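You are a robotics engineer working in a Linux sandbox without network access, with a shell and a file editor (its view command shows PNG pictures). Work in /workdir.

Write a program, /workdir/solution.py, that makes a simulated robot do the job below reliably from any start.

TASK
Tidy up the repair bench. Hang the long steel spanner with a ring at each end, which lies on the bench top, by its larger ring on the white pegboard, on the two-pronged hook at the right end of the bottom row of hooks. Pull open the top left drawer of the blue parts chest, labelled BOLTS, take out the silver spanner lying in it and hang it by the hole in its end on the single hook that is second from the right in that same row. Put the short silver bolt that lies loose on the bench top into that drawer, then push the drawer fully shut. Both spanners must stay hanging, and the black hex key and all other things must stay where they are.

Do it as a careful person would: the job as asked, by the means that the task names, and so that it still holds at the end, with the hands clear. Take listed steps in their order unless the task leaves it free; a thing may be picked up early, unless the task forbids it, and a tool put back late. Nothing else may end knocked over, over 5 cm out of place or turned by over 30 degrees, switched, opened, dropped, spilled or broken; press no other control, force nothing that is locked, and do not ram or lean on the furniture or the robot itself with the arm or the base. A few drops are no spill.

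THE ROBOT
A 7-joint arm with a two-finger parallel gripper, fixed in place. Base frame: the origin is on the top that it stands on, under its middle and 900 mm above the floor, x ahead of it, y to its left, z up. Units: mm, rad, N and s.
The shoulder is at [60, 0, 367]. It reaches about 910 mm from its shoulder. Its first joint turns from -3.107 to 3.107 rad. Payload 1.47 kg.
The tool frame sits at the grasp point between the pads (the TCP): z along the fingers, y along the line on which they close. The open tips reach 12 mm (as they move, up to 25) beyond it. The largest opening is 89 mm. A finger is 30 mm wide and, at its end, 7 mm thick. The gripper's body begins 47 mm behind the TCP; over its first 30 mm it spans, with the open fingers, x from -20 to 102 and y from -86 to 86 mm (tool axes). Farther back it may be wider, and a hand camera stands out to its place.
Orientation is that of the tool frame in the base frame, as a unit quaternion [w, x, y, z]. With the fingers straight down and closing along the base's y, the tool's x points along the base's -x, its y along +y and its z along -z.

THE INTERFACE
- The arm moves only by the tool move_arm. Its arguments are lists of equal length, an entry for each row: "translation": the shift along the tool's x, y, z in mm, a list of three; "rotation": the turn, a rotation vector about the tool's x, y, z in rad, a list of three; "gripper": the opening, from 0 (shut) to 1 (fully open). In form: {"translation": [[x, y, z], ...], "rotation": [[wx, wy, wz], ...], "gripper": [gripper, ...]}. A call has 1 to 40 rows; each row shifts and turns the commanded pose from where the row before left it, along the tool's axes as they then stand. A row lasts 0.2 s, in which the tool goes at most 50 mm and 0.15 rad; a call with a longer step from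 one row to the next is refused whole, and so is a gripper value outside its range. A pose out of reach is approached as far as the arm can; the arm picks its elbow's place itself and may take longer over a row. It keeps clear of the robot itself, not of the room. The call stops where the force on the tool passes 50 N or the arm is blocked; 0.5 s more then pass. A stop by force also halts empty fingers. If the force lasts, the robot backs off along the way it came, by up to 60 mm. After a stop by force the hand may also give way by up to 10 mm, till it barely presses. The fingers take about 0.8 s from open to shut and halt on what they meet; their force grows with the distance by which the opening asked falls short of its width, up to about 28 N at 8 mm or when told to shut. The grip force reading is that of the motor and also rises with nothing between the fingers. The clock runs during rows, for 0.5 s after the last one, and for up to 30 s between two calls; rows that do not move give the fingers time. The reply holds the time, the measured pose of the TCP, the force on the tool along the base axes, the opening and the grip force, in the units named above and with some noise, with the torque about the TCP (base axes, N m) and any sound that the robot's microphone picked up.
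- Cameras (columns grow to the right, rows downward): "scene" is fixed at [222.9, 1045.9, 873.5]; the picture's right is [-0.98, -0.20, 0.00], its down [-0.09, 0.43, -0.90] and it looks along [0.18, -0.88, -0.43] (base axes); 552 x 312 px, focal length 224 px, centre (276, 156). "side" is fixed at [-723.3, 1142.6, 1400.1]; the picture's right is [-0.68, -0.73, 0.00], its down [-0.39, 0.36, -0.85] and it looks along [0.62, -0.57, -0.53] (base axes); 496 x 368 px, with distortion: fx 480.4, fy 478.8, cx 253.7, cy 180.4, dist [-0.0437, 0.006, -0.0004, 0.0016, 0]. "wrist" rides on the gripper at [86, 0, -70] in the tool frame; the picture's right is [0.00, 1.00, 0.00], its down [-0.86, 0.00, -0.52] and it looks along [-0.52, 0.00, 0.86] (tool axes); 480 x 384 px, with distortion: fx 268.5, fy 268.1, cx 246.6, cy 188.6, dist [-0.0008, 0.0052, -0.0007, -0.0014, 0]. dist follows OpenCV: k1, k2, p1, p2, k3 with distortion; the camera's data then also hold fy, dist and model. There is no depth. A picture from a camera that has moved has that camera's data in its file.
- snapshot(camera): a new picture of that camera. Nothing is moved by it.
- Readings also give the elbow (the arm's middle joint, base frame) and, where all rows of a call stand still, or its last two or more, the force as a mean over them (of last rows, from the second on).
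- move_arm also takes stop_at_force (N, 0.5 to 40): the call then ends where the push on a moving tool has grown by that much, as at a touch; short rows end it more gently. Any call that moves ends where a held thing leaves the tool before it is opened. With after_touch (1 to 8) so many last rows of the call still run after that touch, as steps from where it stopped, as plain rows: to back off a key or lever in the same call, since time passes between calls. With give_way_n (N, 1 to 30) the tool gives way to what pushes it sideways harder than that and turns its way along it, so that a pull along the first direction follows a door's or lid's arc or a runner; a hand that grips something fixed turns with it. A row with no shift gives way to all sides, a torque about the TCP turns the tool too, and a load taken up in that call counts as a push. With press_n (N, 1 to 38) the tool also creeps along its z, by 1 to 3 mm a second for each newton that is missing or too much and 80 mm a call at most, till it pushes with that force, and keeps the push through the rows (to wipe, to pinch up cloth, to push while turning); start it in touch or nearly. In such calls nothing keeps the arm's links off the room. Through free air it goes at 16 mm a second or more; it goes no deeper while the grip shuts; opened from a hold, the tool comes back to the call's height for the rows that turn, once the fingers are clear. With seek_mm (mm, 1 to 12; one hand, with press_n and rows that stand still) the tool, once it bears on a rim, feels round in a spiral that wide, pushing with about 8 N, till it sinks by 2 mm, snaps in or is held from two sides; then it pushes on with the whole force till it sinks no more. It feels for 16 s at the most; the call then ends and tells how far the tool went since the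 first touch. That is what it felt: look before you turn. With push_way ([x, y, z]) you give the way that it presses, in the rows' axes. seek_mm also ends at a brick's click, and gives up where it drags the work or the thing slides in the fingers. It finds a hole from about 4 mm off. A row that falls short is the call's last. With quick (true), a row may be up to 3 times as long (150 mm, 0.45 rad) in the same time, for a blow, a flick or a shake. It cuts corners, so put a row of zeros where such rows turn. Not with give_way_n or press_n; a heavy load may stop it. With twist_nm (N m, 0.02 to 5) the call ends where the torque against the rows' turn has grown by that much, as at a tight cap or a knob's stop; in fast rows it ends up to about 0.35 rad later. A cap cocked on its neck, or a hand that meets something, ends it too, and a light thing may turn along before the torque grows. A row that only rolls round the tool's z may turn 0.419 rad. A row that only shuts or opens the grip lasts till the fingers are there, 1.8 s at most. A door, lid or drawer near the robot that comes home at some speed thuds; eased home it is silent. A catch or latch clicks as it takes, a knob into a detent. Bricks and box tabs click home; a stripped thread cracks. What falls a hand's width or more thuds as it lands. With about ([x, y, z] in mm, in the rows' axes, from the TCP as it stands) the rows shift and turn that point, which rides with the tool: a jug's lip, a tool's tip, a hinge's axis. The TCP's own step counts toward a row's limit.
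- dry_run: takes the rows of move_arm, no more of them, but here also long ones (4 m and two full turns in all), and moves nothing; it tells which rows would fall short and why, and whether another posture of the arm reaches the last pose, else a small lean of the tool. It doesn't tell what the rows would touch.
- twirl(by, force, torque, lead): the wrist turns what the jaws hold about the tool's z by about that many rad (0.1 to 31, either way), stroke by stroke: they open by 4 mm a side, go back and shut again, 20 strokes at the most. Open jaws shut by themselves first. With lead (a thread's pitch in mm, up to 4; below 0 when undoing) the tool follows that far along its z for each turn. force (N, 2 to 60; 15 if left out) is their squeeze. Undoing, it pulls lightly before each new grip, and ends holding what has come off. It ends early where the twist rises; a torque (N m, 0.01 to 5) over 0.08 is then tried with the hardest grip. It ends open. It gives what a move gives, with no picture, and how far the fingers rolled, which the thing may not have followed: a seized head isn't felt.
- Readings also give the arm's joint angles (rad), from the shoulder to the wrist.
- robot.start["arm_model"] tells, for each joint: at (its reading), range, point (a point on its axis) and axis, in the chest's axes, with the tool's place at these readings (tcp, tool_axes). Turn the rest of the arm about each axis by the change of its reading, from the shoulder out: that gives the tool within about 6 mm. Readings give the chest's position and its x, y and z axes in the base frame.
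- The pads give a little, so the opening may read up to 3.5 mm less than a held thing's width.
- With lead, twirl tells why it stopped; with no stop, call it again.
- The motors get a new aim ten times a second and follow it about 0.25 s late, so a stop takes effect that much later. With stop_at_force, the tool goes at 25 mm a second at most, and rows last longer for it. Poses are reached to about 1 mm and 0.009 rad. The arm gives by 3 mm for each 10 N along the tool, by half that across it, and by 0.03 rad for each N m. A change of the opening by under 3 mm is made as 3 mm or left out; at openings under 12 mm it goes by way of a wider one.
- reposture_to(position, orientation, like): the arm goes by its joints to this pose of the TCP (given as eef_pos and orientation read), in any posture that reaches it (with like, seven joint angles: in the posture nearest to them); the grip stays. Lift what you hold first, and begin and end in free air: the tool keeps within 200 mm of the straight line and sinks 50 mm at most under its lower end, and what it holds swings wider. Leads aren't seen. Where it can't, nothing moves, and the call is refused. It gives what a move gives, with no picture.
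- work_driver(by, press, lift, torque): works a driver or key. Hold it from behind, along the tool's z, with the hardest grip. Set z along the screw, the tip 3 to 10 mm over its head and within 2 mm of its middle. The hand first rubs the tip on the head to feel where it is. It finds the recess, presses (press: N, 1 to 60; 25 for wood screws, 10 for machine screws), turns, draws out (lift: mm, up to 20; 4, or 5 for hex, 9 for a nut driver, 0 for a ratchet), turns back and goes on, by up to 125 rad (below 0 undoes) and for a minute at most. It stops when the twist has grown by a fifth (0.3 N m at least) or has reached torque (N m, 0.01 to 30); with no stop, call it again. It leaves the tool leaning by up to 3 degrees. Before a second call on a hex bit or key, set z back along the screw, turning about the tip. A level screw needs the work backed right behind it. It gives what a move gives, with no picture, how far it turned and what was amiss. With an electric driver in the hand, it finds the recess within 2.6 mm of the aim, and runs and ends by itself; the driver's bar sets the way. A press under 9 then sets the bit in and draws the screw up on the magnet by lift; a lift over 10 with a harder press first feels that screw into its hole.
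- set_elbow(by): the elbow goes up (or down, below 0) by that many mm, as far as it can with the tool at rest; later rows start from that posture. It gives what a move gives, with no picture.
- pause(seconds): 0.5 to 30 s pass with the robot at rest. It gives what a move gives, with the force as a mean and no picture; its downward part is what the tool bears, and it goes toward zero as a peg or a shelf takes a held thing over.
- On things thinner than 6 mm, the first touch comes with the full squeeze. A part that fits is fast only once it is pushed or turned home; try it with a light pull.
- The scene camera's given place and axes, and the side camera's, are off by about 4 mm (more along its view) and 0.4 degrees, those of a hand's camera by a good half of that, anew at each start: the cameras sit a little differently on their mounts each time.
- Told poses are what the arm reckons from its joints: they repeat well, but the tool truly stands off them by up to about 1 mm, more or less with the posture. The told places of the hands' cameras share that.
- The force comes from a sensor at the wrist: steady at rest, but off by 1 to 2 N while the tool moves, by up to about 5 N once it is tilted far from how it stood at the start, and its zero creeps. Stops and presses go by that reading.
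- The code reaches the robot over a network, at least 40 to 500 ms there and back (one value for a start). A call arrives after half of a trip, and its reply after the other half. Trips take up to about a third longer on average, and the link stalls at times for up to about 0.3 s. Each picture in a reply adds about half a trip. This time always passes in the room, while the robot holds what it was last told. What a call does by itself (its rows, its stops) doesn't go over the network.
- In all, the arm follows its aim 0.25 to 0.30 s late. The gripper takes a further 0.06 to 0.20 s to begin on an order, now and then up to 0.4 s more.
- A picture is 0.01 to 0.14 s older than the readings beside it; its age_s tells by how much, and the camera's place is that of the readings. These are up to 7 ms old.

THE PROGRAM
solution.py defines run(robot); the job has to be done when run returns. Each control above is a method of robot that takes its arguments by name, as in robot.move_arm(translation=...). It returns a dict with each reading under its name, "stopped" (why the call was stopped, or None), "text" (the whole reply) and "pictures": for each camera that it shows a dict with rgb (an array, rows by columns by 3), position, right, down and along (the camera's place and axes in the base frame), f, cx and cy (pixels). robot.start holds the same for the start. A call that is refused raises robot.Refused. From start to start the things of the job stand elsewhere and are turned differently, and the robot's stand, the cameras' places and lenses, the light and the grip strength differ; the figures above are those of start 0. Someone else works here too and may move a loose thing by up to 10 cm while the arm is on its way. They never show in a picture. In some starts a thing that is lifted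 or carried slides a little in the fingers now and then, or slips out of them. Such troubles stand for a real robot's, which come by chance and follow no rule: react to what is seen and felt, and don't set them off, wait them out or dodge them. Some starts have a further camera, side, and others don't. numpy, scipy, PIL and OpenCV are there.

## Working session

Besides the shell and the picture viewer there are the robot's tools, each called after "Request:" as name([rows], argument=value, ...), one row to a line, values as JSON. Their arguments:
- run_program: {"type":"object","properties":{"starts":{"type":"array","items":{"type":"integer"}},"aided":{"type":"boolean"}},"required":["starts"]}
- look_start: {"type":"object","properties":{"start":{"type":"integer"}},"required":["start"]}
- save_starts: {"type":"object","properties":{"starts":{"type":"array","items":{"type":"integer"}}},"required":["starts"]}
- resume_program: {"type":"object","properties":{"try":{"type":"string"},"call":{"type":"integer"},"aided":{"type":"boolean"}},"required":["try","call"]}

Start 0 reads:
time_s: 0.0
eef_pos: [430.9, -47.6, 589.6]
orientation: [0.001, 0.0, 1.0, 0.001]
contact_force: [0.0, 0.0, 0.0]
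torque: [0.0, 0.0, 0.0]
opening: 88.8
finger_force: 0.1
joint angles: [1.679, -0.768, -0.887, 1.422, -0.695, 2.142, -2.608]
elbow: [119.9, -173.8, 601.0]
chest position: [0.1, -0.0, 367.1]
chest axes: [[1.0, 0.0, 0.0], [0.0, 1.0, 0.0], [0.0, 0.0, 1.0]]
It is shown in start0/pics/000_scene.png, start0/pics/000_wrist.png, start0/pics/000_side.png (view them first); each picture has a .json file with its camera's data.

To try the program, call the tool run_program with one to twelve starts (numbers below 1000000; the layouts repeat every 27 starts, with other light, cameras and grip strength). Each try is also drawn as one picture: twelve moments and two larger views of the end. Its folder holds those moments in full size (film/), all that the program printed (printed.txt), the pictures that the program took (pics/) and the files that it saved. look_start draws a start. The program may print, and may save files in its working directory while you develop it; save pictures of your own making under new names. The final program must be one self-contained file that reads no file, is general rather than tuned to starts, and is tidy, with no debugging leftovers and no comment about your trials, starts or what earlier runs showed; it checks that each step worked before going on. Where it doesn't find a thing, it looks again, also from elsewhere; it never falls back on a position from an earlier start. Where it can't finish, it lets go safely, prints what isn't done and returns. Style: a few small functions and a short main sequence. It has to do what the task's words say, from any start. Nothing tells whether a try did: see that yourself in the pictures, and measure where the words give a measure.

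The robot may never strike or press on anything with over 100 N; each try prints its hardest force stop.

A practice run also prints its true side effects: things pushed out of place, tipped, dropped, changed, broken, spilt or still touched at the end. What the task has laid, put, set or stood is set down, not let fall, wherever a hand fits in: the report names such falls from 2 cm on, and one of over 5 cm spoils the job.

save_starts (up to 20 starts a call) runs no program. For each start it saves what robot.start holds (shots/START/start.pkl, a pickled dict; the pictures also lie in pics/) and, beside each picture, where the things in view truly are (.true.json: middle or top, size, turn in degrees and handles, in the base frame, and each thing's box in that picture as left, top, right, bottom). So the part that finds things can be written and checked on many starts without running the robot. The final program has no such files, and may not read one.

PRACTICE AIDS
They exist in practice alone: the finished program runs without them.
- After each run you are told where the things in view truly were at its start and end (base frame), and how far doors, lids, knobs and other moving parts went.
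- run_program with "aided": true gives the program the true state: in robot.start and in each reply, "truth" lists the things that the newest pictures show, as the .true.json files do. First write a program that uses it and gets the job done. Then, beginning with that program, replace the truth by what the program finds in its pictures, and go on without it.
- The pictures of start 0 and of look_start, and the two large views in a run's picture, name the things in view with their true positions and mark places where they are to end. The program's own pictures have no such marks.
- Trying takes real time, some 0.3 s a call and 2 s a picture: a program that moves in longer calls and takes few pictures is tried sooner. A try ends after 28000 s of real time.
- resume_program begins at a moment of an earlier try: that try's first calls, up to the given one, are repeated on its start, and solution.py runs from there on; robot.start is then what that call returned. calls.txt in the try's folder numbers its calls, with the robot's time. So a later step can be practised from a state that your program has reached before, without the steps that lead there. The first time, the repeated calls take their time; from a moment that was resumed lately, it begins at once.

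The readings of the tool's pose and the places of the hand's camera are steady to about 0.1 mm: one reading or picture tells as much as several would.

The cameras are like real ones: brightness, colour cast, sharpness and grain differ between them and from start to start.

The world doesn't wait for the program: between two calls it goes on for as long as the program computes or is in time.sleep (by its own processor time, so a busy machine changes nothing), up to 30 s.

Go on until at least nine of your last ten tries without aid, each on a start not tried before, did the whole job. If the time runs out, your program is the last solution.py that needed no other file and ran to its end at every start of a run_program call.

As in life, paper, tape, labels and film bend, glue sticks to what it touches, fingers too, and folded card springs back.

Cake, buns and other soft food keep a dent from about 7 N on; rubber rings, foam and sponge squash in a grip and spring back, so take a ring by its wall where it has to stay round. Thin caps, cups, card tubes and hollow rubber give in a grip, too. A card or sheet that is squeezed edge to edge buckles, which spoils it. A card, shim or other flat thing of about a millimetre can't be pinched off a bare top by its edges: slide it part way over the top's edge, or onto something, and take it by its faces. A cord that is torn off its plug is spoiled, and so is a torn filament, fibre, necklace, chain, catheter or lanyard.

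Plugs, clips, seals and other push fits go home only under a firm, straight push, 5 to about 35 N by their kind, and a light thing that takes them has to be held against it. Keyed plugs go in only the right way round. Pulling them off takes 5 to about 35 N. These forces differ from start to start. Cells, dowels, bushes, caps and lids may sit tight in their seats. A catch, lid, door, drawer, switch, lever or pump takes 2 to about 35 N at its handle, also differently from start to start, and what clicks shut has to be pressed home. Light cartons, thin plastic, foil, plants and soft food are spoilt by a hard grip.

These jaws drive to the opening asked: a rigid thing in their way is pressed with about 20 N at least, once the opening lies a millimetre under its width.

```bash
cd /workdir; ls -laR . | head -50; cat start0/pics/*.json; nproc; free -g; python3 -c "import cv2, numpy, scipy; print(cv2.__version__, numpy.__version__, scipy.__version__)"; pip list 2>/dev/null
```

```text
.:
total 16
drwxr-xr-x  4 agent agent 4096 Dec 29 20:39 .
drwxr-xr-x 22 root  root  4096 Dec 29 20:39 ..
drwxr-xr-x  2 agent agent 4096 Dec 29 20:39 pics
drwxr-xr-x  3 agent agent 4096 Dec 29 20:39 start0

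./pics:
total 8
drwxr-xr-x 2 agent agent 4096 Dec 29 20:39 .
drwxr-xr-x 4 agent agent 4096 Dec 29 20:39 ..

./start0:
total 12
drwxr-xr-x 3 agent agent 4096 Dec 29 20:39 .
drwxr-xr-x 4 agent agent 4096 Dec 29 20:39 ..
drwxr-xr-x 2 agent agent 4096 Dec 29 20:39 pics

./start0/pics:
total 764
drwxr-xr-x 2 agent agent   4096 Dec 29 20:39 .
drwxr-xr-x 3 agent agent   4096 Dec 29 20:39 ..
-rw-r--r-- 1 agent agent    194 Jan  1  1970 000_scene.json
-rw-r--r-- 1 agent agent 242174 Jan  1  1970 000_scene.png
-rw-r--r-- 1 agent agent    274 Jan  1  1970 000_side.json
-rw-r--r-- 1 agent agent 248918 Jan  1  1970 000_side.png
-rw-r--r-- 1 agent agent    273 Jan  1  1970 000_wrist.json
-rw-r--r-- 1 agent agent 263739 Jan  1  1970 000_wrist.png
{"position": [222.9, 1045.9, 873.5], "right": [-0.98, -0.199, 0.0], "down": [-0.0864, 0.4255, -0.9008], "along": [0.1792, -0.8828, -0.4342], "f": 223.8, "cx": 276.0, "cy": 156.0, "age_s": 0.085}{"position": [-723.3, 1142.6, 1400.1], "right": [-0.6792, -0.734, 0.0], "down": [-0.3907, 0.3615, -0.8466], "along": [0.6213, -0.575, -0.5323], "f": 480.4, "cx": 253.7, "cy": 180.4, "fy": 478.8, "dist": [-0.0437, 0.006, -0.0004, 0.0016, 0], "model": "radial", "age_s": 0.07}{"position": [345.4, -47.9, 659.4], "right": [-0.0002, 1.0, 0.0018], "down": [0.8559, -0.0008, 0.5172], "along": [0.5172, 0.0016, -0.8559], "f": 268.5, "cx": 246.6, "cy": 188.6, "fy": 268.1, "dist": [-0.0008, 0.0052, -0.0007, -0.0014, 0], "model": "radial", "age_s": 0.082}2
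               total        used        free      shared  buff/cache   available
Mem:               3           0           3           0           0           3
Swap:              0           0           0
4.12.0 2.3.5 1.16.1
```

View /workdir/start0/pics/000_scene.png

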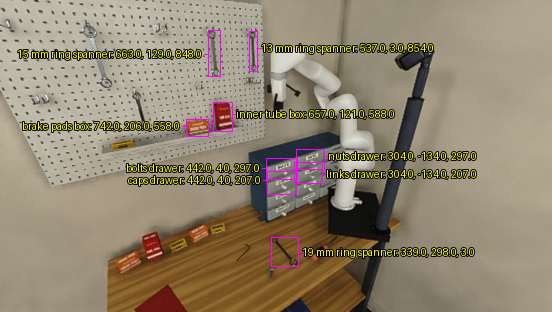

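View /workdir/start0/pics/000_wrist.png

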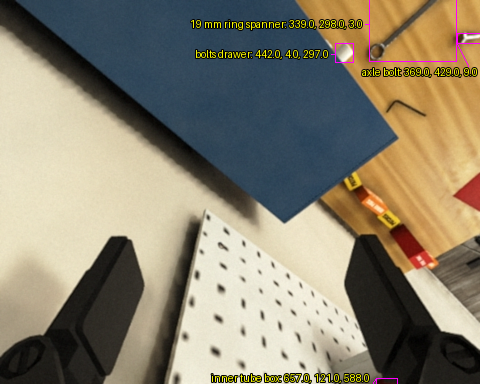

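View /workdir/start0/pics/000_side.png

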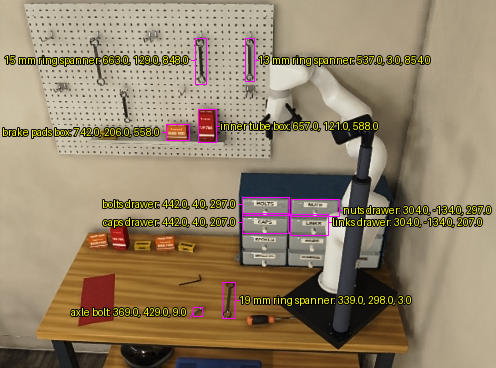

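Request:
save_starts(starts=[0,1,2,3,4,5,6,7,8,9,10,11,12,13,14,15,16,17,18,19])

```text
shots/0: start.pkl, pics/000_scene.true.json, pics/000_wrist.true.json, pics/000_side.true.json
shots/1: start.pkl, pics/000_scene.true.json, pics/000_wrist.true.json, pics/000_side.true.json
shots/2: start.pkl, pics/000_scene.true.json, pics/000_wrist.true.json, pics/000_side.true.json
shots/3: start.pkl, pics/000_scene.true.json, pics/000_wrist.true.json, pics/000_side.true.json
shots/4: start.pkl, pics/000_scene.true.json, pics/000_wrist.true.json, pics/000_side.true.json
shots/5: start.pkl, pics/000_scene.true.json, pics/000_wrist.true.json, pics/000_side.true.json
shots/6: start.pkl, pics/000_scene.true.json, pics/000_wrist.true.json, pics/000_side.true.json
shots/7: start.pkl, pics/000_scene.true.json, pics/000_wrist.true.json, pics/000_side.true.json
shots/8: start.pkl, pics/000_scene.true.json, pics/000_wrist.true.json, pics/000_side.true.json
shots/9: start.pkl, pics/000_scene.true.json, pics/000_wrist.true.json, pics/000_side.true.json
shots/10: start.pkl, pics/000_scene.true.json, pics/000_wrist.true.json, pics/000_side.true.json
shots/11: start.pkl, pics/000_scene.true.json, pics/000_wrist.true.json, pics/000_side.true.json
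shots/12: start.pkl, pics/000_scene.true.json, pics/000_wrist.true.json, pics/000_side.true.json
shots/13: start.pkl, pics/000_scene.true.json, pics/000_wrist.true.json, pics/000_side.true.json
shots/14: start.pkl, pics/000_scene.true.json, pics/000_wrist.true.json, pics/000_side.true.json
shots/15: start.pkl, pics/000_scene.true.json, pics/000_wrist.true.json, pics/000_side.true.json
shots/16: start.pkl, pics/000_scene.true.json, pics/000_wrist.true.json, pics/000_side.true.json
shots/17: start.pkl, pics/000_scene.true.json, pics/000_wrist.true.json, pics/000_side.true.json
shots/18: start.pkl, pics/000_scene.true.json, pics/000_wrist.true.json, pics/000_side.true.json
shots/19: start.pkl, pics/000_scene.true.json, pics/000_wrist.true.json, pics/000_side.true.json
```

Request:
save_starts(starts=[20,21,22,23,24,25,26,27,28,29,30,31,32,33,34,35,36,37,38,39])

```text
shots/20: start.pkl, pics/000_scene.true.json, pics/000_wrist.true.json, pics/000_side.true.json
shots/21: start.pkl, pics/000_scene.true.json, pics/000_wrist.true.json, pics/000_side.true.json
shots/22: start.pkl, pics/000_scene.true.json, pics/000_wrist.true.json, pics/000_side.true.json
shots/23: start.pkl, pics/000_scene.true.json, pics/000_wrist.true.json, pics/000_side.true.json
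shots/24: start.pkl, pics/000_scene.true.json, pics/000_wrist.true.json, pics/000_side.true.json
shots/25: start.pkl, pics/000_scene.true.json, pics/000_wrist.true.json, pics/000_side.true.json
shots/26: start.pkl, pics/000_scene.true.json, pics/000_wrist.true.json, pics/000_side.true.json
shots/27: start.pkl, pics/000_scene.true.json, pics/000_wrist.true.json, pics/000_side.true.json
shots/28: start.pkl, pics/000_scene.true.json, pics/000_wrist.true.json, pics/000_side.true.json
shots/29: start.pkl, pics/000_scene.true.json, pics/000_wrist.true.json, pics/000_side.true.json
shots/30: start.pkl, pics/000_scene.true.json, pics/000_wrist.true.json, pics/000_side.true.json
shots/31: start.pkl, pics/000_scene.true.json, pics/000_wrist.true.json, pics/000_side.true.json
shots/32: start.pkl, pics/000_scene.true.json, pics/000_wrist.true.json, pics/000_side.true.json
shots/33: start.pkl, pics/000_scene.true.json, pics/000_wrist.true.json, pics/000_side.true.json
shots/34: start.pkl, pics/000_scene.true.json, pics/000_wrist.true.json, pics/000_side.true.json
shots/35: start.pkl, pics/000_scene.true.json, pics/000_wrist.true.json, pics/000_side.true.json
shots/36: start.pkl, pics/000_scene.true.json, pics/000_wrist.true.json, pics/000_side.true.json
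shots/37: start.pkl, pics/000_scene.true.json, pics/000_wrist.true.json, pics/000_side.true.json
shots/38: start.pkl, pics/000_scene.true.json, pics/000_wrist.true.json, pics/000_side.true.json
shots/39: start.pkl, pics/000_scene.true.json, pics/000_wrist.true.json, pics/000_side.true.json
```

```bash
cd /workdir; cat > summ.py <<'E'
import pickle, json, numpy as np
for i in range(40):
    s=pickle.load(open(f'shots/{i}/start.pkl','rb'))
    th={}
    for c in s['pictures']:
        for t in json.load(open(f'shots/{i}/pics/000_{c}.true.json'))['things']: th[t['name']]=t
    print(i, list(s['pictures']), s['eef_pos'], s['orientation'], s['joint angles'], 'scene',s['pictures']['scene']['position'], s['pictures']['scene']['f'], s['pictures']['scene']['rgb'].shape, s['pictures']['wrist']['f'],s['pictures']['wrist']['rgb'].shape)
    for n,t in th.items():
        if n in('bolts drawer','axle bolt') or 'hook' in n or (t.get('tilt')==90) or n not in ('inner tube box','13 mm ring spanner','nuts drawer','caps drawer','15 mm ring spanner','brake pads box','links drawer'):
            print('    ',n,t.get('centre',t.get('top')),t.get('size'),t.get('yaw'),t.get('tilt'),t.get('handles',''),t.get('axis',''),t.get('shut_open',''))
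E
python3 summ.py | head -190
```

```text
0 ['scene', 'wrist', 'side'] [430.9, -47.6, 589.6] [0.001, 0.0, 1.0, 0.001] [1.679, -0.768, -0.887, 1.422, -0.695, 2.142, -2.608] scene [ 222.9 1045.9  873.5] 223.8 (312, 552, 3) 268.5 (384, 480, 3)
     19 mm ring spanner [339.0, 298.0, 3.0] [38.0, 6.0, 197.0] -135.0 90   
     bottom right pegboard hook [532.0, 8.0, 723.0] [6.0, 42.0] -135.0 None   
     bolts drawer [442.0, 4.0, 297.0] None None None [[374.0, 71.0, 298.0]] [-0.71, 0.71, 0.0] [0.0, 120.0]
     bottom third pegboard hook [717.0, 182.0, 723.0] [6.0, 38.0] -135.0 None   
     axle bolt [369.0, 429.0, 9.0] [41.0, 20.0, 18.0] 95.0 0   
1 ['scene', 'wrist', 'side'] [322.6, 47.7, 589.5] [0.0, 0.0, 1.0, 0.0] [0.967, -0.625, -0.401, 1.742, -0.251, 1.974, -2.606] scene [ 818.8 -475.   831.7] 233.5 (312, 552, 3) 268.5 (384, 480, 3)
     19 mm ring spanner [300.0, 79.0, 3.0] [38.0, 6.0, 197.0] 0.0 90   
     bottom right pegboard hook [368.0, 421.0, 723.0] [6.0, 42.0] 0.0 None   
     bolts drawer [435.0, 360.0, 297.0] None None None [[435.0, 264.0, 298.0]] [0.0, -1.0, 0.0] [0.0, 120.0]
     spanner [436.0, 335.0, 284.0] [174.0, 30.0, 9.0] 0.0 1 [[436.0, 334.0, 284.0]]  
     bottom third pegboard hook [114.0, 428.0, 723.0] [6.0, 38.0] 0.0 None   
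     axle bolt [257.0, 264.0, 9.0] [41.0, 20.0, 18.0] -26.0 0   
2 ['scene', 'wrist', 'side'] [327.2, -4.6, 589.4] [0.0, 0.0, 1.0, 0.0] [1.347, -0.822, -0.562, 1.707, -0.476, 2.121, -2.461] scene [   85.6 -1394.7   968.6] 319.0 (312, 552, 3) 268.5 (384, 480, 3)
     19 mm ring spanner [339.0, -368.0, 3.0] [38.0, 6.0, 197.0] -45.0 90   
     bottom right pegboard hook [629.0, -175.0, 723.0] [6.0, 42.0] -45.0 None   
     bolts drawer [633.0, -265.0, 297.0] None None None [[565.0, -333.0, 298.0]] [-0.71, -0.71, 0.0] [0.0, 120.0]
     bottom third pegboard hook [454.0, 10.0, 723.0] [6.0, 38.0] -45.0 None   
     axle bolt [260.0, -364.0, 9.0] [41.0, 20.0, 18.0] -11.0 0   
     10 mm ring spanner [292.0, 171.0, 662.0] [29.0, 6.0, 138.0] -45.0 0   
     patches box [233.0, 233.0, 541.0] [70.0, 35.0, 25.0] -45.0 0   
     17 mm ring spanner [234.0, 220.0, 842.0] [36.0, 6.0, 185.0] -45.0 0   
3 ['scene', 'wrist', 'side'] [326.5, 20.6, 589.3] [0.0, 0.0, 1.0, 0.0] [1.361, -0.789, -0.552, 1.716, -0.443, 2.091, -2.421] scene [1166.3  763.2 1003. ] 315.6 (312, 552, 3) 268.5 (384, 480, 3)
     19 mm ring spanner [450.0, -29.0, 3.0] [38.0, 6.0, 197.0] 180.0 90   
     bottom right pegboard hook [382.0, -371.0, 723.0] [6.0, 42.0] -180.0 None   
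     bolts drawer [315.0, -290.0, 278.0] [160.0, 100.0] -180.0 None   
     spanner [314.0, -285.0, 284.0] [174.0, 30.0, 9.0] -180.0 1 [[314.0, -284.0, 284.0]]  
     bottom third pegboard hook [636.0, -378.0, 723.0] [6.0, 38.0] -180.0 None   
     axle bolt [579.0, -10.0, 9.0] [41.0, 20.0, 18.0] 108.0 0   
4 ['scene', 'wrist', 'side'] [429.9, -55.4, 589.4] [0.0, 0.0, 1.0, 0.0] [1.67, -0.777, -0.883, 1.421, -0.702, 2.149, -2.62] scene [-505.5 -944.5  961.2] 320.4 (312, 552, 3) 268.5 (384, 480, 3)
     19 mm ring spanner [268.0, -156.0, 3.0] [38.0, 6.0, 197.0] -45.0 90   
     bottom right pegboard hook [558.0, 37.0, 723.0] [6.0, 42.0] -45.0 None   
     bolts drawer [562.0, -53.0, 297.0] None None None [[494.0, -121.0, 298.0]] [-0.71, -0.71, 0.0] [0.0, 120.0]
     bottom third pegboard hook [383.0, 222.0, 723.0] [6.0, 38.0] -45.0 None   
     axle bolt [149.0, -173.0, 9.0] [41.0, 20.0, 18.0] 177.0 0   
5 ['scene', 'wrist', 'side'] [325.2, -30.9, 589.5] [0.001, -0.001, 1.0, -0.001] [1.463, -0.922, -0.567, 1.688, -0.565, 2.211, -2.41] scene [ 581.6 1767.5 1143.6] 407.4 (312, 552, 3) 268.5 (384, 480, 3)
     19 mm ring spanner [339.0, 298.0, 3.0] [38.0, 6.0, 197.0] -135.0 90   
     bottom right pegboard hook [532.0, 8.0, 723.0] [6.0, 42.0] -135.0 None   
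     bolts drawer [442.0, 4.0, 297.0] None None None [[374.0, 71.0, 298.0]] [-0.71, 0.71, 0.0] [0.0, 120.0]
     bottom third pegboard hook [717.0, 182.0, 723.0] [6.0, 38.0] -135.0 None   
     axle bolt [367.0, 472.0, 9.0] [41.0, 20.0, 18.0] -53.0 0   
     washers drawer [166.0, -272.0, 297.0] None None None [[98.0, -204.0, 298.0]] [-0.71, 0.71, 0.0] [0.0, 120.0]
6 ['scene', 'wrist', 'side'] [431.2, -46.9, 588.9] [-0.001, 0.001, 1.0, 0.0] [1.682, -0.766, -0.888, 1.422, -0.693, 2.142, -2.604] scene [-494.7  635.   670.2] 251.1 (312, 552, 3) 268.5 (384, 480, 3)
     19 mm ring spanner [339.0, 298.0, 3.0] [38.0, 6.0, 197.0] -135.0 90   
     bottom right pegboard hook [532.0, 8.0, 723.0] [6.0, 42.0] -135.0 None   
     bolts drawer [442.0, 4.0, 297.0] None None None [[374.0, 71.0, 298.0]] [-0.71, 0.71, 0.0] [0.0, 120.0]
     bottom third pegboard hook [717.0, 182.0, 723.0] [6.0, 38.0] -135.0 None   
     axle bolt [465.0, 481.0, 9.0] [41.0, 20.0, 18.0] 36.0 0   
7 ['scene', 'wrist', 'side'] [431.1, -49.8, 589.2] [0.001, 0.002, 1.0, 0.001] [1.677, -0.77, -0.887, 1.421, -0.696, 2.142, -2.609] scene [-97.7 955.  748.2] 228.2 (312, 552, 3) 268.5 (384, 480, 3)
     19 mm ring spanner [339.0, 298.0, 3.0] [38.0, 6.0, 197.0] -135.0 90   
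     bottom right pegboard hook [532.0, 8.0, 723.0] [6.0, 42.0] -135.0 None   
     bolts drawer [428.0, 18.0, 278.0] [160.0, 100.0] -135.0 None   
     spanner [424.0, 21.0, 284.0] [174.0, 30.0, 9.0] -135.0 1 [[423.0, 21.0, 284.0]]  
     bottom third pegboard hook [717.0, 182.0, 723.0] [6.0, 38.0] -135.0 None   
     axle bolt [347.0, 389.0, 9.0] [41.0, 20.0, 18.0] -141.0 0   
8 ['scene', 'wrist', 'side'] [430.1, -54.6, 589.2] [0.0, 0.0, 1.0, 0.001] [1.67, -0.775, -0.883, 1.421, -0.702, 2.147, -2.618] scene [ 625.1 1026.6  799.3] 224.2 (312, 552, 3) 268.5 (384, 480, 3)
     19 mm ring spanner [339.0, 298.0, 3.0] [38.0, 6.0, 197.0] -135.0 90   
     bottom right pegboard hook [532.0, 8.0, 723.0] [6.0, 42.0] -135.0 None   
     bolts drawer [442.0, 4.0, 297.0] None None None [[374.0, 71.0, 298.0]] [-0.71, 0.71, 0.0] [0.0, 120.0]
     bottom third pegboard hook [717.0, 182.0, 723.0] [6.0, 38.0] -135.0 None   
     axle bolt [461.0, 374.0, 9.0] [41.0, 20.0, 18.0] 124.0 0   
9 ['scene', 'wrist', 'side'] [325.5, 32.0, 589.4] [0.0, 0.0, 1.0, 0.0] [1.054, -0.663, -0.459, 1.737, -0.304, 1.998, -2.588] scene [-665.9 -632.   659.6] 230.1 (312, 552, 3) 268.5 (384, 480, 3)
     19 mm ring spanner [79.0, -300.0, 3.0] [38.0, 6.0, 197.0] -90.0 90   
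     bottom right pegboard hook [421.0, -368.0, 723.0] [6.0, 42.0] -90.0 None   
     bolts drawer [360.0, -435.0, 297.0] None None None [[264.0, -435.0, 298.0]] [-1.0, 0.0, 0.0] [0.0, 120.0]
     bottom third pegboard hook [428.0, -114.0, 723.0] [6.0, 38.0] -90.0 None   
     axle bolt [230.0, -197.0, 9.0] [41.0, 20.0, 18.0] -70.0 0   
     10 mm ring spanner [428.0, 114.0, 662.0] [29.0, 6.0, 138.0] -90.0 0   
     patches box [429.0, 200.0, 541.0] [70.0, 35.0, 25.0] -90.0 0   
     17 mm ring spanner [421.0, 190.0, 842.0] [36.0, 6.0, 185.0] -90.0 0   
10 ['scene', 'wrist', 'side'] [326.5, 20.7, 588.9] [-0.001, 0.001, 1.0, -0.001] [1.361, -0.787, -0.553, 1.716, -0.442, 2.091, -2.419] scene [932.  592.6 850.3] 231.5 (312, 552, 3) 268.5 (384, 480, 3)
     19 mm ring spanner [450.0, -29.0, 3.0] [38.0, 6.0, 197.0] 180.0 90   
     bottom right pegboard hook [382.0, -371.0, 723.0] [6.0, 42.0] -180.0 None   
     bolts drawer [315.0, -290.0, 278.0] [160.0, 100.0] -180.0 None   
     spanner [314.0, -285.0, 284.0] [174.0, 30.0, 9.0] -180.0 1 [[314.0, -284.0, 284.0]]  
     bottom third pegboard hook [636.0, -378.0, 723.0] [6.0, 38.0] -180.0 None   
     axle bolt [658.0, -40.0, 9.0] [41.0, 20.0, 18.0] 15.0 0   
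11 ['scene', 'wrist', 'side'] [327.1, 16.1, 589.5] [0.001, 0.001, 1.0, 0.001] [0.998, -0.665, -0.459, 1.737, -0.305, 1.998, -2.644] scene [-580.3 -650.   852.2] 231.8 (312, 552, 3) 268.5 (384, 480, 3)
     19 mm ring spanner [79.0, -300.0, 3.0] [38.0, 6.0, 197.0] -90.0 90   
     bottom right pegboard hook [421.0, -368.0, 723.0] [6.0, 42.0] -90.0 None   
     bolts drawer [340.0, -435.0, 278.0] [160.0, 100.0] -90.0 None   
     spanner [335.0, -436.0, 284.0] [174.0, 30.0, 9.0] -90.0 1 [[334.0, -436.0, 284.0]]  
     bottom third pegboard hook [428.0, -114.0, 723.0] [6.0, 38.0] -90.0 None   
     axle bolt [6.0, -216.0, 9.0] [41.0, 20.0, 18.0] 71.0 0   
     10 mm ring spanner [428.0, 114.0, 662.0] [29.0, 6.0, 138.0] -90.0 0   
     patches box [429.0, 200.0, 541.0] [70.0, 35.0, 25.0] -90.0 0   
     17 mm ring spanner [421.0, 190.0, 842.0] [36.0, 6.0, 185.0] -90.0 0   
12 ['scene', 'wrist', 'side'] [325.8, -24.7, 589.7] [0.0, 0.0, 1.0, -0.001] [1.492, -0.923, -0.569, 1.684, -0.567, 2.215, -2.382] scene [-498.7  938.2  860.1] 356.3 (312, 552, 3) 268.5 (384, 480, 3)
     19 mm ring spanner [268.0, -156.0, 3.0] [38.0, 6.0, 197.0] -45.0 90   
     bottom right pegboard hook [558.0, 37.0, 723.0] [6.0, 42.0] -45.0 None   
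     bolts drawer [562.0, -53.0, 297.0] None None None [[494.0, -121.0, 298.0]] [-0.71, -0.71, 0.0] [0.0, 120.0]
     bottom third pegboard hook [383.0, 222.0, 723.0] [6.0, 38.0] -45.0 None   
     axle bolt [318.0, 40.0, 9.0] [41.0, 20.0, 18.0] -101.0 0   
     10 mm ring spanner [222.0, 383.0, 662.0] [29.0, 6.0, 138.0] -45.0 0   
13 ['scene', 'wrist', 'side'] [430.6, -52.4, 589.3] [0.0, 0.002, 1.0, -0.001] [1.676, -0.771, -0.887, 1.421, -0.7, 2.147, -2.613] scene [ 249.3 1106.   630.1] 229.6 (312, 552, 3) 268.5 (384, 480, 3)
     19 mm ring spanner [339.0, 298.0, 3.0] [38.0, 6.0, 197.0] -135.0 90   
     bottom right pegboard hook [532.0, 8.0, 723.0] [6.0, 42.0] -135.0 None   
     bolts drawer [442.0, 4.0, 297.0] None None None [[374.0, 71.0, 298.0]] [-0.71, 0.71, 0.0] [0.0, 120.0]
     bottom third pegboard hook [717.0, 182.0, 723.0] [6.0, 38.0] -135.0 None   
     axle bolt [460.0, 389.0, 9.0] [41.0, 20.0, 18.0] -34.0 0   
14 ['scene', 'wrist', 'side'] [325.5, -27.6, 589.7] [0.0, 0.0, 1.0, 0.0] [1.478, -0.923, -0.567, 1.686, -0.565, 2.211, -2.395] scene [-432.2 -797.6 1246.1] 335.4 (312, 552, 3) 268.5 (384, 480, 3)
     19 mm ring spanner [268.0, -156.0, 3.0] [38.0, 6.0, 197.0] -45.0 90   
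     bottom right pegboard hook [558.0, 37.0, 723.0] [6.0, 42.0] -45.0 None   
     bolts drawer [562.0, -53.0, 297.0] None None None [[494.0, -121.0, 298.0]] [-0.71, -0.71, 0.0] [0.0, 120.0]
     spanner [545.0, -71.0, 284.0] [174.0, 30.0, 9.0] -45.0 1 [[545.0, -72.0, 284.0]]  
     bottom third pegboard hook [383.0, 222.0, 723.0] [6.0, 38.0] -45.0 None   
     axle bolt [345.0, 28.0, 9.0] [41.0, 20.0, 18.0] 131.0 0   
     10 mm ring spanner [222.0, 383.0, 662.0] [29.0, 6.0, 138.0] -45.0 0   
15 ['scene', 'wrist', 'side'] [326.5, 19.6, 589.4] [0.001, -0.001, 1.0, 0.001] [1.009, -0.665, -0.459, 1.737, -0.304, 1.998, -2.635] scene [-610.9 -715.5  664.6] 227.9 (312, 552, 3) 268.5 (384, 480, 3)
     19 mm ring spanner [79.0, -300.0, 3.0] [38.0, 6.0, 197.0] -90.0 90   
     bottom right pegboard hook [421.0, -368.0, 723.0] [6.0, 42.0] -90.0 None   
     bolts drawer [360.0, -435.0, 297.0] None None None [[264.0, -435.0, 298.0]] [-1.0, 0.0, 0.0] [0.0, 120.0]
     bottom third pegboard hook [428.0, -114.0, 723.0] [6.0, 38.0] -90.0 None   
     axle bolt [26.0, -197.0, 9.0] [41.0, 20.0, 18.0] 117.0 0   
     patches box [429.0, 200.0, 541.0] [70.0, 35.0, 25.0] -90.0 0   
     17 mm ring spanner [421.0, 190.0, 842.0] [36.0, 6.0, 185.0] -90.0 0   
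16 ['scene', 'wrist', 'side'] [326.2, 25.7, 589.6] [0.0, 0.001, 1.0, 0.001] [1.363, -0.78, -0.55, 1.716, -0.435, 2.084, -2.412] scene [1129.1  463.4  746. ] 218.0 (312, 552, 3) 268.5 (384, 480, 3)
     19 mm ring spanner [450.0, -29.0, 3.0] [38.0, 6.0, 197.0] 180.0 90   
     bottom right pegboard hook [382.0, -371.0, 723.0] [6.0, 42.0] -180.0 None   
     bolts drawer [315.0, -290.0, 278.0] [160.0, 100.0] -180.0 None   
     spanner [314.0, -285.0, 284.0] [174.0, 30.0, 9.0] -180.0 1 [[314.0, -284.0, 284.0]]  
     bottom third pegboard hook [636.0, -378.0, 723.0] [6.0, 38.0] -180.0 None   
     axle bolt [631.0, 47.0, 9.0] [41.0, 20.0, 18.0] -91.0 0   
17 ['scene', 'wrist', 'side'] [324.7, -29.8, 589.4] [0.0, -0.001, 1.0, -0.001] [1.466, -0.922, -0.567, 1.688, -0.564, 2.211, -2.407] scene [-1013.6 -1680.8  1144.5] 428.6 (312, 552, 3) 268.5 (384, 480, 3)
     19 mm ring spanner [268.0, -156.0, 3.0] [38.0, 6.0, 197.0] -45.0 90   
     bottom right pegboard hook [558.0, 37.0, 723.0] [6.0, 42.0] -45.0 None   
     bolts drawer [562.0, -53.0, 297.0] None None None [[494.0, -121.0, 298.0]] [-0.71, -0.71, 0.0] [0.0, 120.0]
     bottom third pegboard hook [383.0, 222.0, 723.0] [6.0, 38.0] -45.0 None   
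     axle bolt [294.0, -24.0, 9.0] [41.0, 20.0, 18.0] -53.0 0   
     10 mm ring spanner [222.0, 383.0, 662.0] [29.0, 6.0, 138.0] -45.0 0   
18 ['scene', 'wrist', 'side'] [324.9, -32.7, 589.6] [0.0, 0.0, 1.0, -0.001] [1.456, -0.922, -0.569, 1.686, -0.565, 2.211, -2.416] scene [ 718.8 1038.   771.2] 219.9 (312, 552, 3) 268.5 (384, 480, 3)
     19 mm ring spanner [339.0, 298.0, 3.0] [38.0, 6.0, 197.0] -135.0 90   
     bottom right pegboard hook [532.0, 8.0, 723.0] [6.0, 42.0] -135.0 None   
     bolts drawer [442.0, 4.0, 297.0] None None None [[374.0, 71.0, 298.0]] [-0.71, 0.71, 0.0] [0.0, 120.0]
     bottom third pegboard hook [717.0, 182.0, 723.0] [6.0, 38.0] -135.0 None   
     axle bolt [393.0, 448.0, 9.0] [41.0, 20.0, 18.0] -139.0 0   
     washers drawer [166.0, -272.0, 297.0] None None None [[98.0, -204.0, 298.0]] [-0.71, 0.71, 0.0] [0.0, 120.0]
19 ['scene', 'wrist', 'side'] [325.4, -30.1, 589.6] [0.001, 0.001, 1.0, 0.0] [1.468, -0.923, -0.569, 1.686, -0.565, 2.211, -2.403] scene [ -801.7 -1276.8   888.9] 424.7 (312, 552, 3) 268.5 (384, 480, 3)
     19 mm ring spanner [268.0, -156.0, 3.0] [38.0, 6.0, 197.0] -45.0 90   
     bottom right pegboard hook [558.0, 37.0, 723.0] [6.0, 42.0] -45.0 None   
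     bolts drawer [562.0, -53.0, 297.0] None None None [[494.0, -121.0, 298.0]] [-0.71, -0.71, 0.0] [0.0, 120.0]
     bottom third pegboard hook [383.0, 222.0, 723.0] [6.0, 38.0] -45.0 None   
     axle bolt [343.0, -4.0, 9.0] [41.0, 20.0, 18.0] 65.0 0   
     10 mm ring spanner [222.0, 383.0, 662.0] [29.0, 6.0, 138.0] -45.0 0   
20 ['scene', 'wrist', 'side'] [326.2, 19.8, 589.6] [0.0, 0.0, 1.0, 0.001] [1.361, -0.789, -0.552, 1.714, -0.442, 2.091, -2.421] scene [701.1 757.8 659.1] 233.1 (312, 552, 3) 268.5 (384, 480, 3)
     19 mm ring spanner [450.0, -29.0, 3.0] [38.0, 6.0, 197.0] 180.0 90   
     bottom right pegboard hook [382.0, -371.0, 723.0] [6.0, 42.0] -180.0 None   
     bolts drawer [315.0, -290.0, 278.0] [160.0, 100.0] -180.0 None   
     spanner [336.0, -314.0, 284.0] [174.0, 30.0, 9.0] -122.0 1 [[335.0, -314.0, 284.0]]  
     bottom third pegboard hook [636.0, -378.0, 723.0] [6.0, 38.0] -180.0 None   
     axle bolt [592.0, 0.0, 9.0] [41.0, 20.0, 18.0] 122.0 0   
21 ['scene', 'wrist', 'side'] [430.5, -48.5, 589.7] [0.0, -0.002, 1.0, 0.001] [1.679, -0.77, -0.883, 1.421, -0.695, 2.143, -2.609] scene [ 237.8 -966.2  640.2] 227.7 (312, 552, 3) 268.5 (384, 480, 3)
     19 mm ring spanner [268.0, -156.0, 3.0] [38.0, 6.0, 197.0] -45.0 90   
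     bottom right pegboard hook [558.0, 37.0, 723.0] [6.0, 42.0] -45.0 None   
     bolts drawer [562.0, -53.0, 297.0] None None None [[494.0, -121.0, 298.0]] [-0.71, -0.71, 0.0] [0.0, 120.0]
     bottom third pegboard hook [383.0, 222.0, 723.0] [6.0, 38.0] -45.0 None   
     axle bolt [222.0, -93.0, 9.0] [41.0, 20.0, 18.0] -21.0 0   
22 ['scene', 'wrist', 'side'] [326.8, 16.9, 589.9] [0.0, -0.001, 1.0, 0.0] [1.002, -0.663, -0.461, 1.735, -0.305, 2.0, -2.644] scene [-615.6 -624.7  804.7] 230.2 (312, 552, 3) 268.5 (384, 480, 3)
     19 mm ring spanner [79.0, -300.0, 3.0] [38.0, 6.0, 197.0] -90.0 90   
     bottom right pegboard hook [421.0, -368.0, 723.0] [6.0, 42.0] -90.0 None   
     bolts drawer [360.0, -435.0, 297.0] None None None [[264.0, -435.0, 298.0]] [-1.0, 0.0, 0.0] [0.0, 120.0]
     bottom third pegboard hook [428.0, -114.0, 723.0] [6.0, 38.0] -90.0 None   
     axle bolt [-2.0, -204.0, 9.0] [41.0, 20.0, 18.0] -44.0 0   
     10 mm ring spanner [428.0, 114.0, 662.0] [29.0, 6.0, 138.0] -90.0 0   
     patches box [429.0, 200.0, 541.0] [70.0, 35.0, 25.0] -90.0 0   
     17 mm ring spanner [421.0, 190.0, 842.0] [36.0, 6.0, 185.0] -90.0 0   
23 ['scene', 'wrist', 'side'] [430.4, -49.1, 589.3] [0.0, 0.001, 1.0, -0.001] [1.677, -0.768, -0.885, 1.422, -0.695, 2.143, -2.609] scene [-348.7  830.   643.4] 242.4 (312, 552, 3) 268.5 (384, 480, 3)
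     19 mm ring spanner [339.0, 298.0, 3.0] [38.0, 6.0, 197.0] -135.0 90   
     bottom right pegboard hook [532.0, 8.0, 723.0] [6.0, 42.0] -135.0 None   
     bolts drawer [442.0, 4.0, 297.0] None None None [[374.0, 71.0, 298.0]] [-0.71, 0.71, 0.0] [0.0, 120.0]
     bottom third pegboard hook [717.0, 182.0, 723.0] [6.0, 38.0] -135.0 None   
     axle bolt [455.0, 444.0, 9.0] [41.0, 20.0, 18.0] 26.0 0   
24 ['scene', 'wrist', 'side'] [325.4, -30.9, 589.7] [0.001, 0.0, 1.0, 0.0] [1.463, -0.922, -0.567, 1.686, -0.564, 2.21, -2.409] scene [ -794.7 -1184.4  1110.1] 424.0 (312, 552, 3) 268.5 (384, 480, 3)
     19 mm ring spanner [268.0, -156.0, 3.0] [38.0, 6.0, 197.0] -45.0 90   
     bottom right pegboard hook [558.0, 37.0, 723.0] [6.0, 42.0] -45.0 None   
     bolts drawer [562.0, -53.0, 297.0] None None None [[494.0, -121.0, 298.0]] [-0.71, -0.71, 0.0] [0.0, 120.0]
     bottom third pegboard hook [383.0, 222.0, 723.0] [6.0, 38.0] -45.0 None   
     axle bolt [290.0, -22.0, 9.0] [41.0, 20.0, 18.0] 80.0 0   
     10 mm ring spanner [222.0, 383.0, 662.0] [29.0, 6.0, 138.0] -45.0 0   
25 ['scene', 'wrist', 'side'] [326.1, 21.7, 589.5] [0.0, 0.0, 1.0, 0.0] [1.361, -0.787, -0.55, 1.716, -0.44, 2.089, -2.417] scene [973.5 564.7 861.9] 229.2 (312, 552, 3) 268.5 (384, 480, 3)
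     19 mm ring spanner [450.0, -29.0, 3.0] [38.0, 6.0, 197.0] 180.0 90   
     bottom right pegboard hook [382.0, -371.0, 723.0] [6.0, 42.0] -180.0 None   
     bolts drawer [315.0, -290.0, 278.0] [160.0, 100.0] -180.0 None   
     spanner [314.0, -285.0, 284.0] [174.0, 30.0, 9.0] -180.0 1 [[314.0, -284.0, 284.0]]  
     bottom third pegboard hook [636.0, -378.0, 723.0] [6.0, 38.0] -180.0 None   
     axle bolt [673.0, -40.0, 9.0] [41.0, 20.0, 18.0] -68.0 0   
26 ['scene', 'wrist', 'side'] [431.5, -46.9, 588.9] [0.0, 0.001, 1.0, -0.001] [1.681, -0.766, -0.888, 1.422, -0.693, 2.14, -2.606] scene [ 308.2 -920.7  807.9] 232.2 (312, 552, 3) 268.5 (384, 480, 3)
     19 mm ring spanner [268.0, -156.0, 3.0] [38.0, 6.0, 197.0] -45.0 90   
     bottom right pegboard hook [558.0, 37.0, 723.0] [6.0, 42.0] -45.0 None   
     bolts drawer [562.0, -53.0, 297.0] None None None [[494.0, -121.0, 298.0]] [-0.71, -0.71, 0.0] [0.0, 120.0]Exception ignored on flushing sys.stdout:
BrokenPipeError: [Errno 32] Broken pipe
```

```bash
cd /workdir; cat > summ.py <<'E'
import pickle, json, numpy as np
np.set_printoptions(precision=0,suppress=True)
for i in range(40):
    s=pickle.load(open(f'shots/{i}/start.pkl','rb'))
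    th={}
    for c in s['pictures']:
        for t in json.load(open(f'shots/{i}/pics/000_{c}.true.json'))['things']: th[t['name']]=t
    h=th['bottom right pegboard hook']; a=np.radians(h['yaw']); r=np.array([np.cos(a),np.sin(a),0]); o=np.array([-np.sin(a),np.cos(a),0]); R=np.array([r,o,[0,0,1]])
    O=np.array(h['top'])*[1,1,0]
    L=lambda p:R@(np.array(p)-O)
    d=th['bolts drawer']
    sp=th.get('spanner')
    print(i,h['yaw'],'base',L([0,0,0])[:2],'h3',L(th['bottom third pegboard hook']['top']),'dr',L(d['centre']),L(d['handles'][0]) if 'handles' in d else '-', 'ring',L(th['19 mm ring spanner']['centre']),'bolt',L(th['axle bolt']['centre'])[:2],th['axle bolt']['yaw']-h['yaw'],'sp',(L(sp['centre']),sp['yaw']-h['yaw']) if sp else '', 'tcp',L(s['eef_pos'])[:2],'cam',L(s['pictures']['scene']['position']),s['pictures']['scene']['f'],'side',L(s['pictures']['side']['position']) if 'side' in s['pictures'] else None)
E
python3 summ.py
cat > mont.py <<'E'
import sys,cv2,numpy as np
def mont(files,cols,out,scale=1.0):
    ims=[cv2.imread(f) if isinstance(f,str) else f for f in files]
    h=max(i.shape[0] for i in ims); w=max(i.shape[1] for i in ims)
    rows=(len(ims)+cols-1)//cols
    M=np.zeros((rows*h,cols*w,3),np.uint8)
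    for k,i in enumerate(ims):
        M[k//cols*h:k//cols*h+i.shape[0],k%cols*w:k%cols*w+i.shape[1]]=i
    if scale!=1: M=cv2.resize(M,None,fx=scale,fy=scale,interpolation=cv2.INTER_CUBIC if scale>1 else cv2.INTER_AREA)
    cv2.imwrite(out,M)
if __name__=='__main__':
    mont(sys.argv[4:],int(sys.argv[2]),sys.argv[1],float(sys.argv[3]))
E
mkdir -p v; python3 mont.py v/a.png 3 1 $(for i in 0 1 2 3 4 5 6 7 8 9 10 11; do echo shots/$i/pics/000_scene.png; done)
```

```text
0 -135.0 base [ 382. -371.] h3 [-254.    8.  723.] dr [ 66. -61. 297.] [  67. -156.  298.] ring [ -69. -342.    3.] bolt [-182. -413.] 230.0 sp  tcp [111. -32.] cam [-515. -952.  874.] 223.8 side [   85. -1690.  1400.]
1 0.0 base [-368. -421.] h3 [-254.    7.  723.] dr [ 67. -61. 297.] [  67. -157.  298.] ring [ -68. -342.    3.] bolt [-111. -157.] -26.0 sp (array([ 68., -86., 284.]), 0.0) tcp [ -45. -373.] cam [ 451. -896.  832.] 233.5 side [  117. -1291.  1201.]
2 -45.0 base [-569. -321.] h3 [-255.    7.  723.] dr [ 66. -61. 297.] [  66. -157.  298.] ring [ -69. -342.    3.] bolt [-127. -395.] 34.0 sp  tcp [-334.  -93.] cam [  478. -1247.   969.] 319.0 side [ 450. -559. 1130.]Traceback (most recent call last):
  File "/workdir/summ.py", line 13, in <module>
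    print(i,h['yaw'],'base',L([0,0,0])[:2],'h3',L(th['bottom third pegboard hook']['top']),'dr',L(d['centre']),L(d['handles'][0]) if 'handles' in d else '-', 'ring',L(th['19 mm ring spanner']['centre']),'bolt',L(th['axle bolt']['centre'])[:2],th['axle bolt']['yaw']-h['yaw'],'sp',(L(sp['centre']),sp['yaw']-h['yaw']) if sp else '', 'tcp',L(s['eef_pos'])[:2],'cam',L(s['pictures']['scene']['position']),s['pictures']['scene']['f'],'side',L(s['pictures']['side']['position']) if 'side' in s['pictures'] else None)
                                                                                                  ~^^^^^^^^^^
KeyError: 'centre'
```

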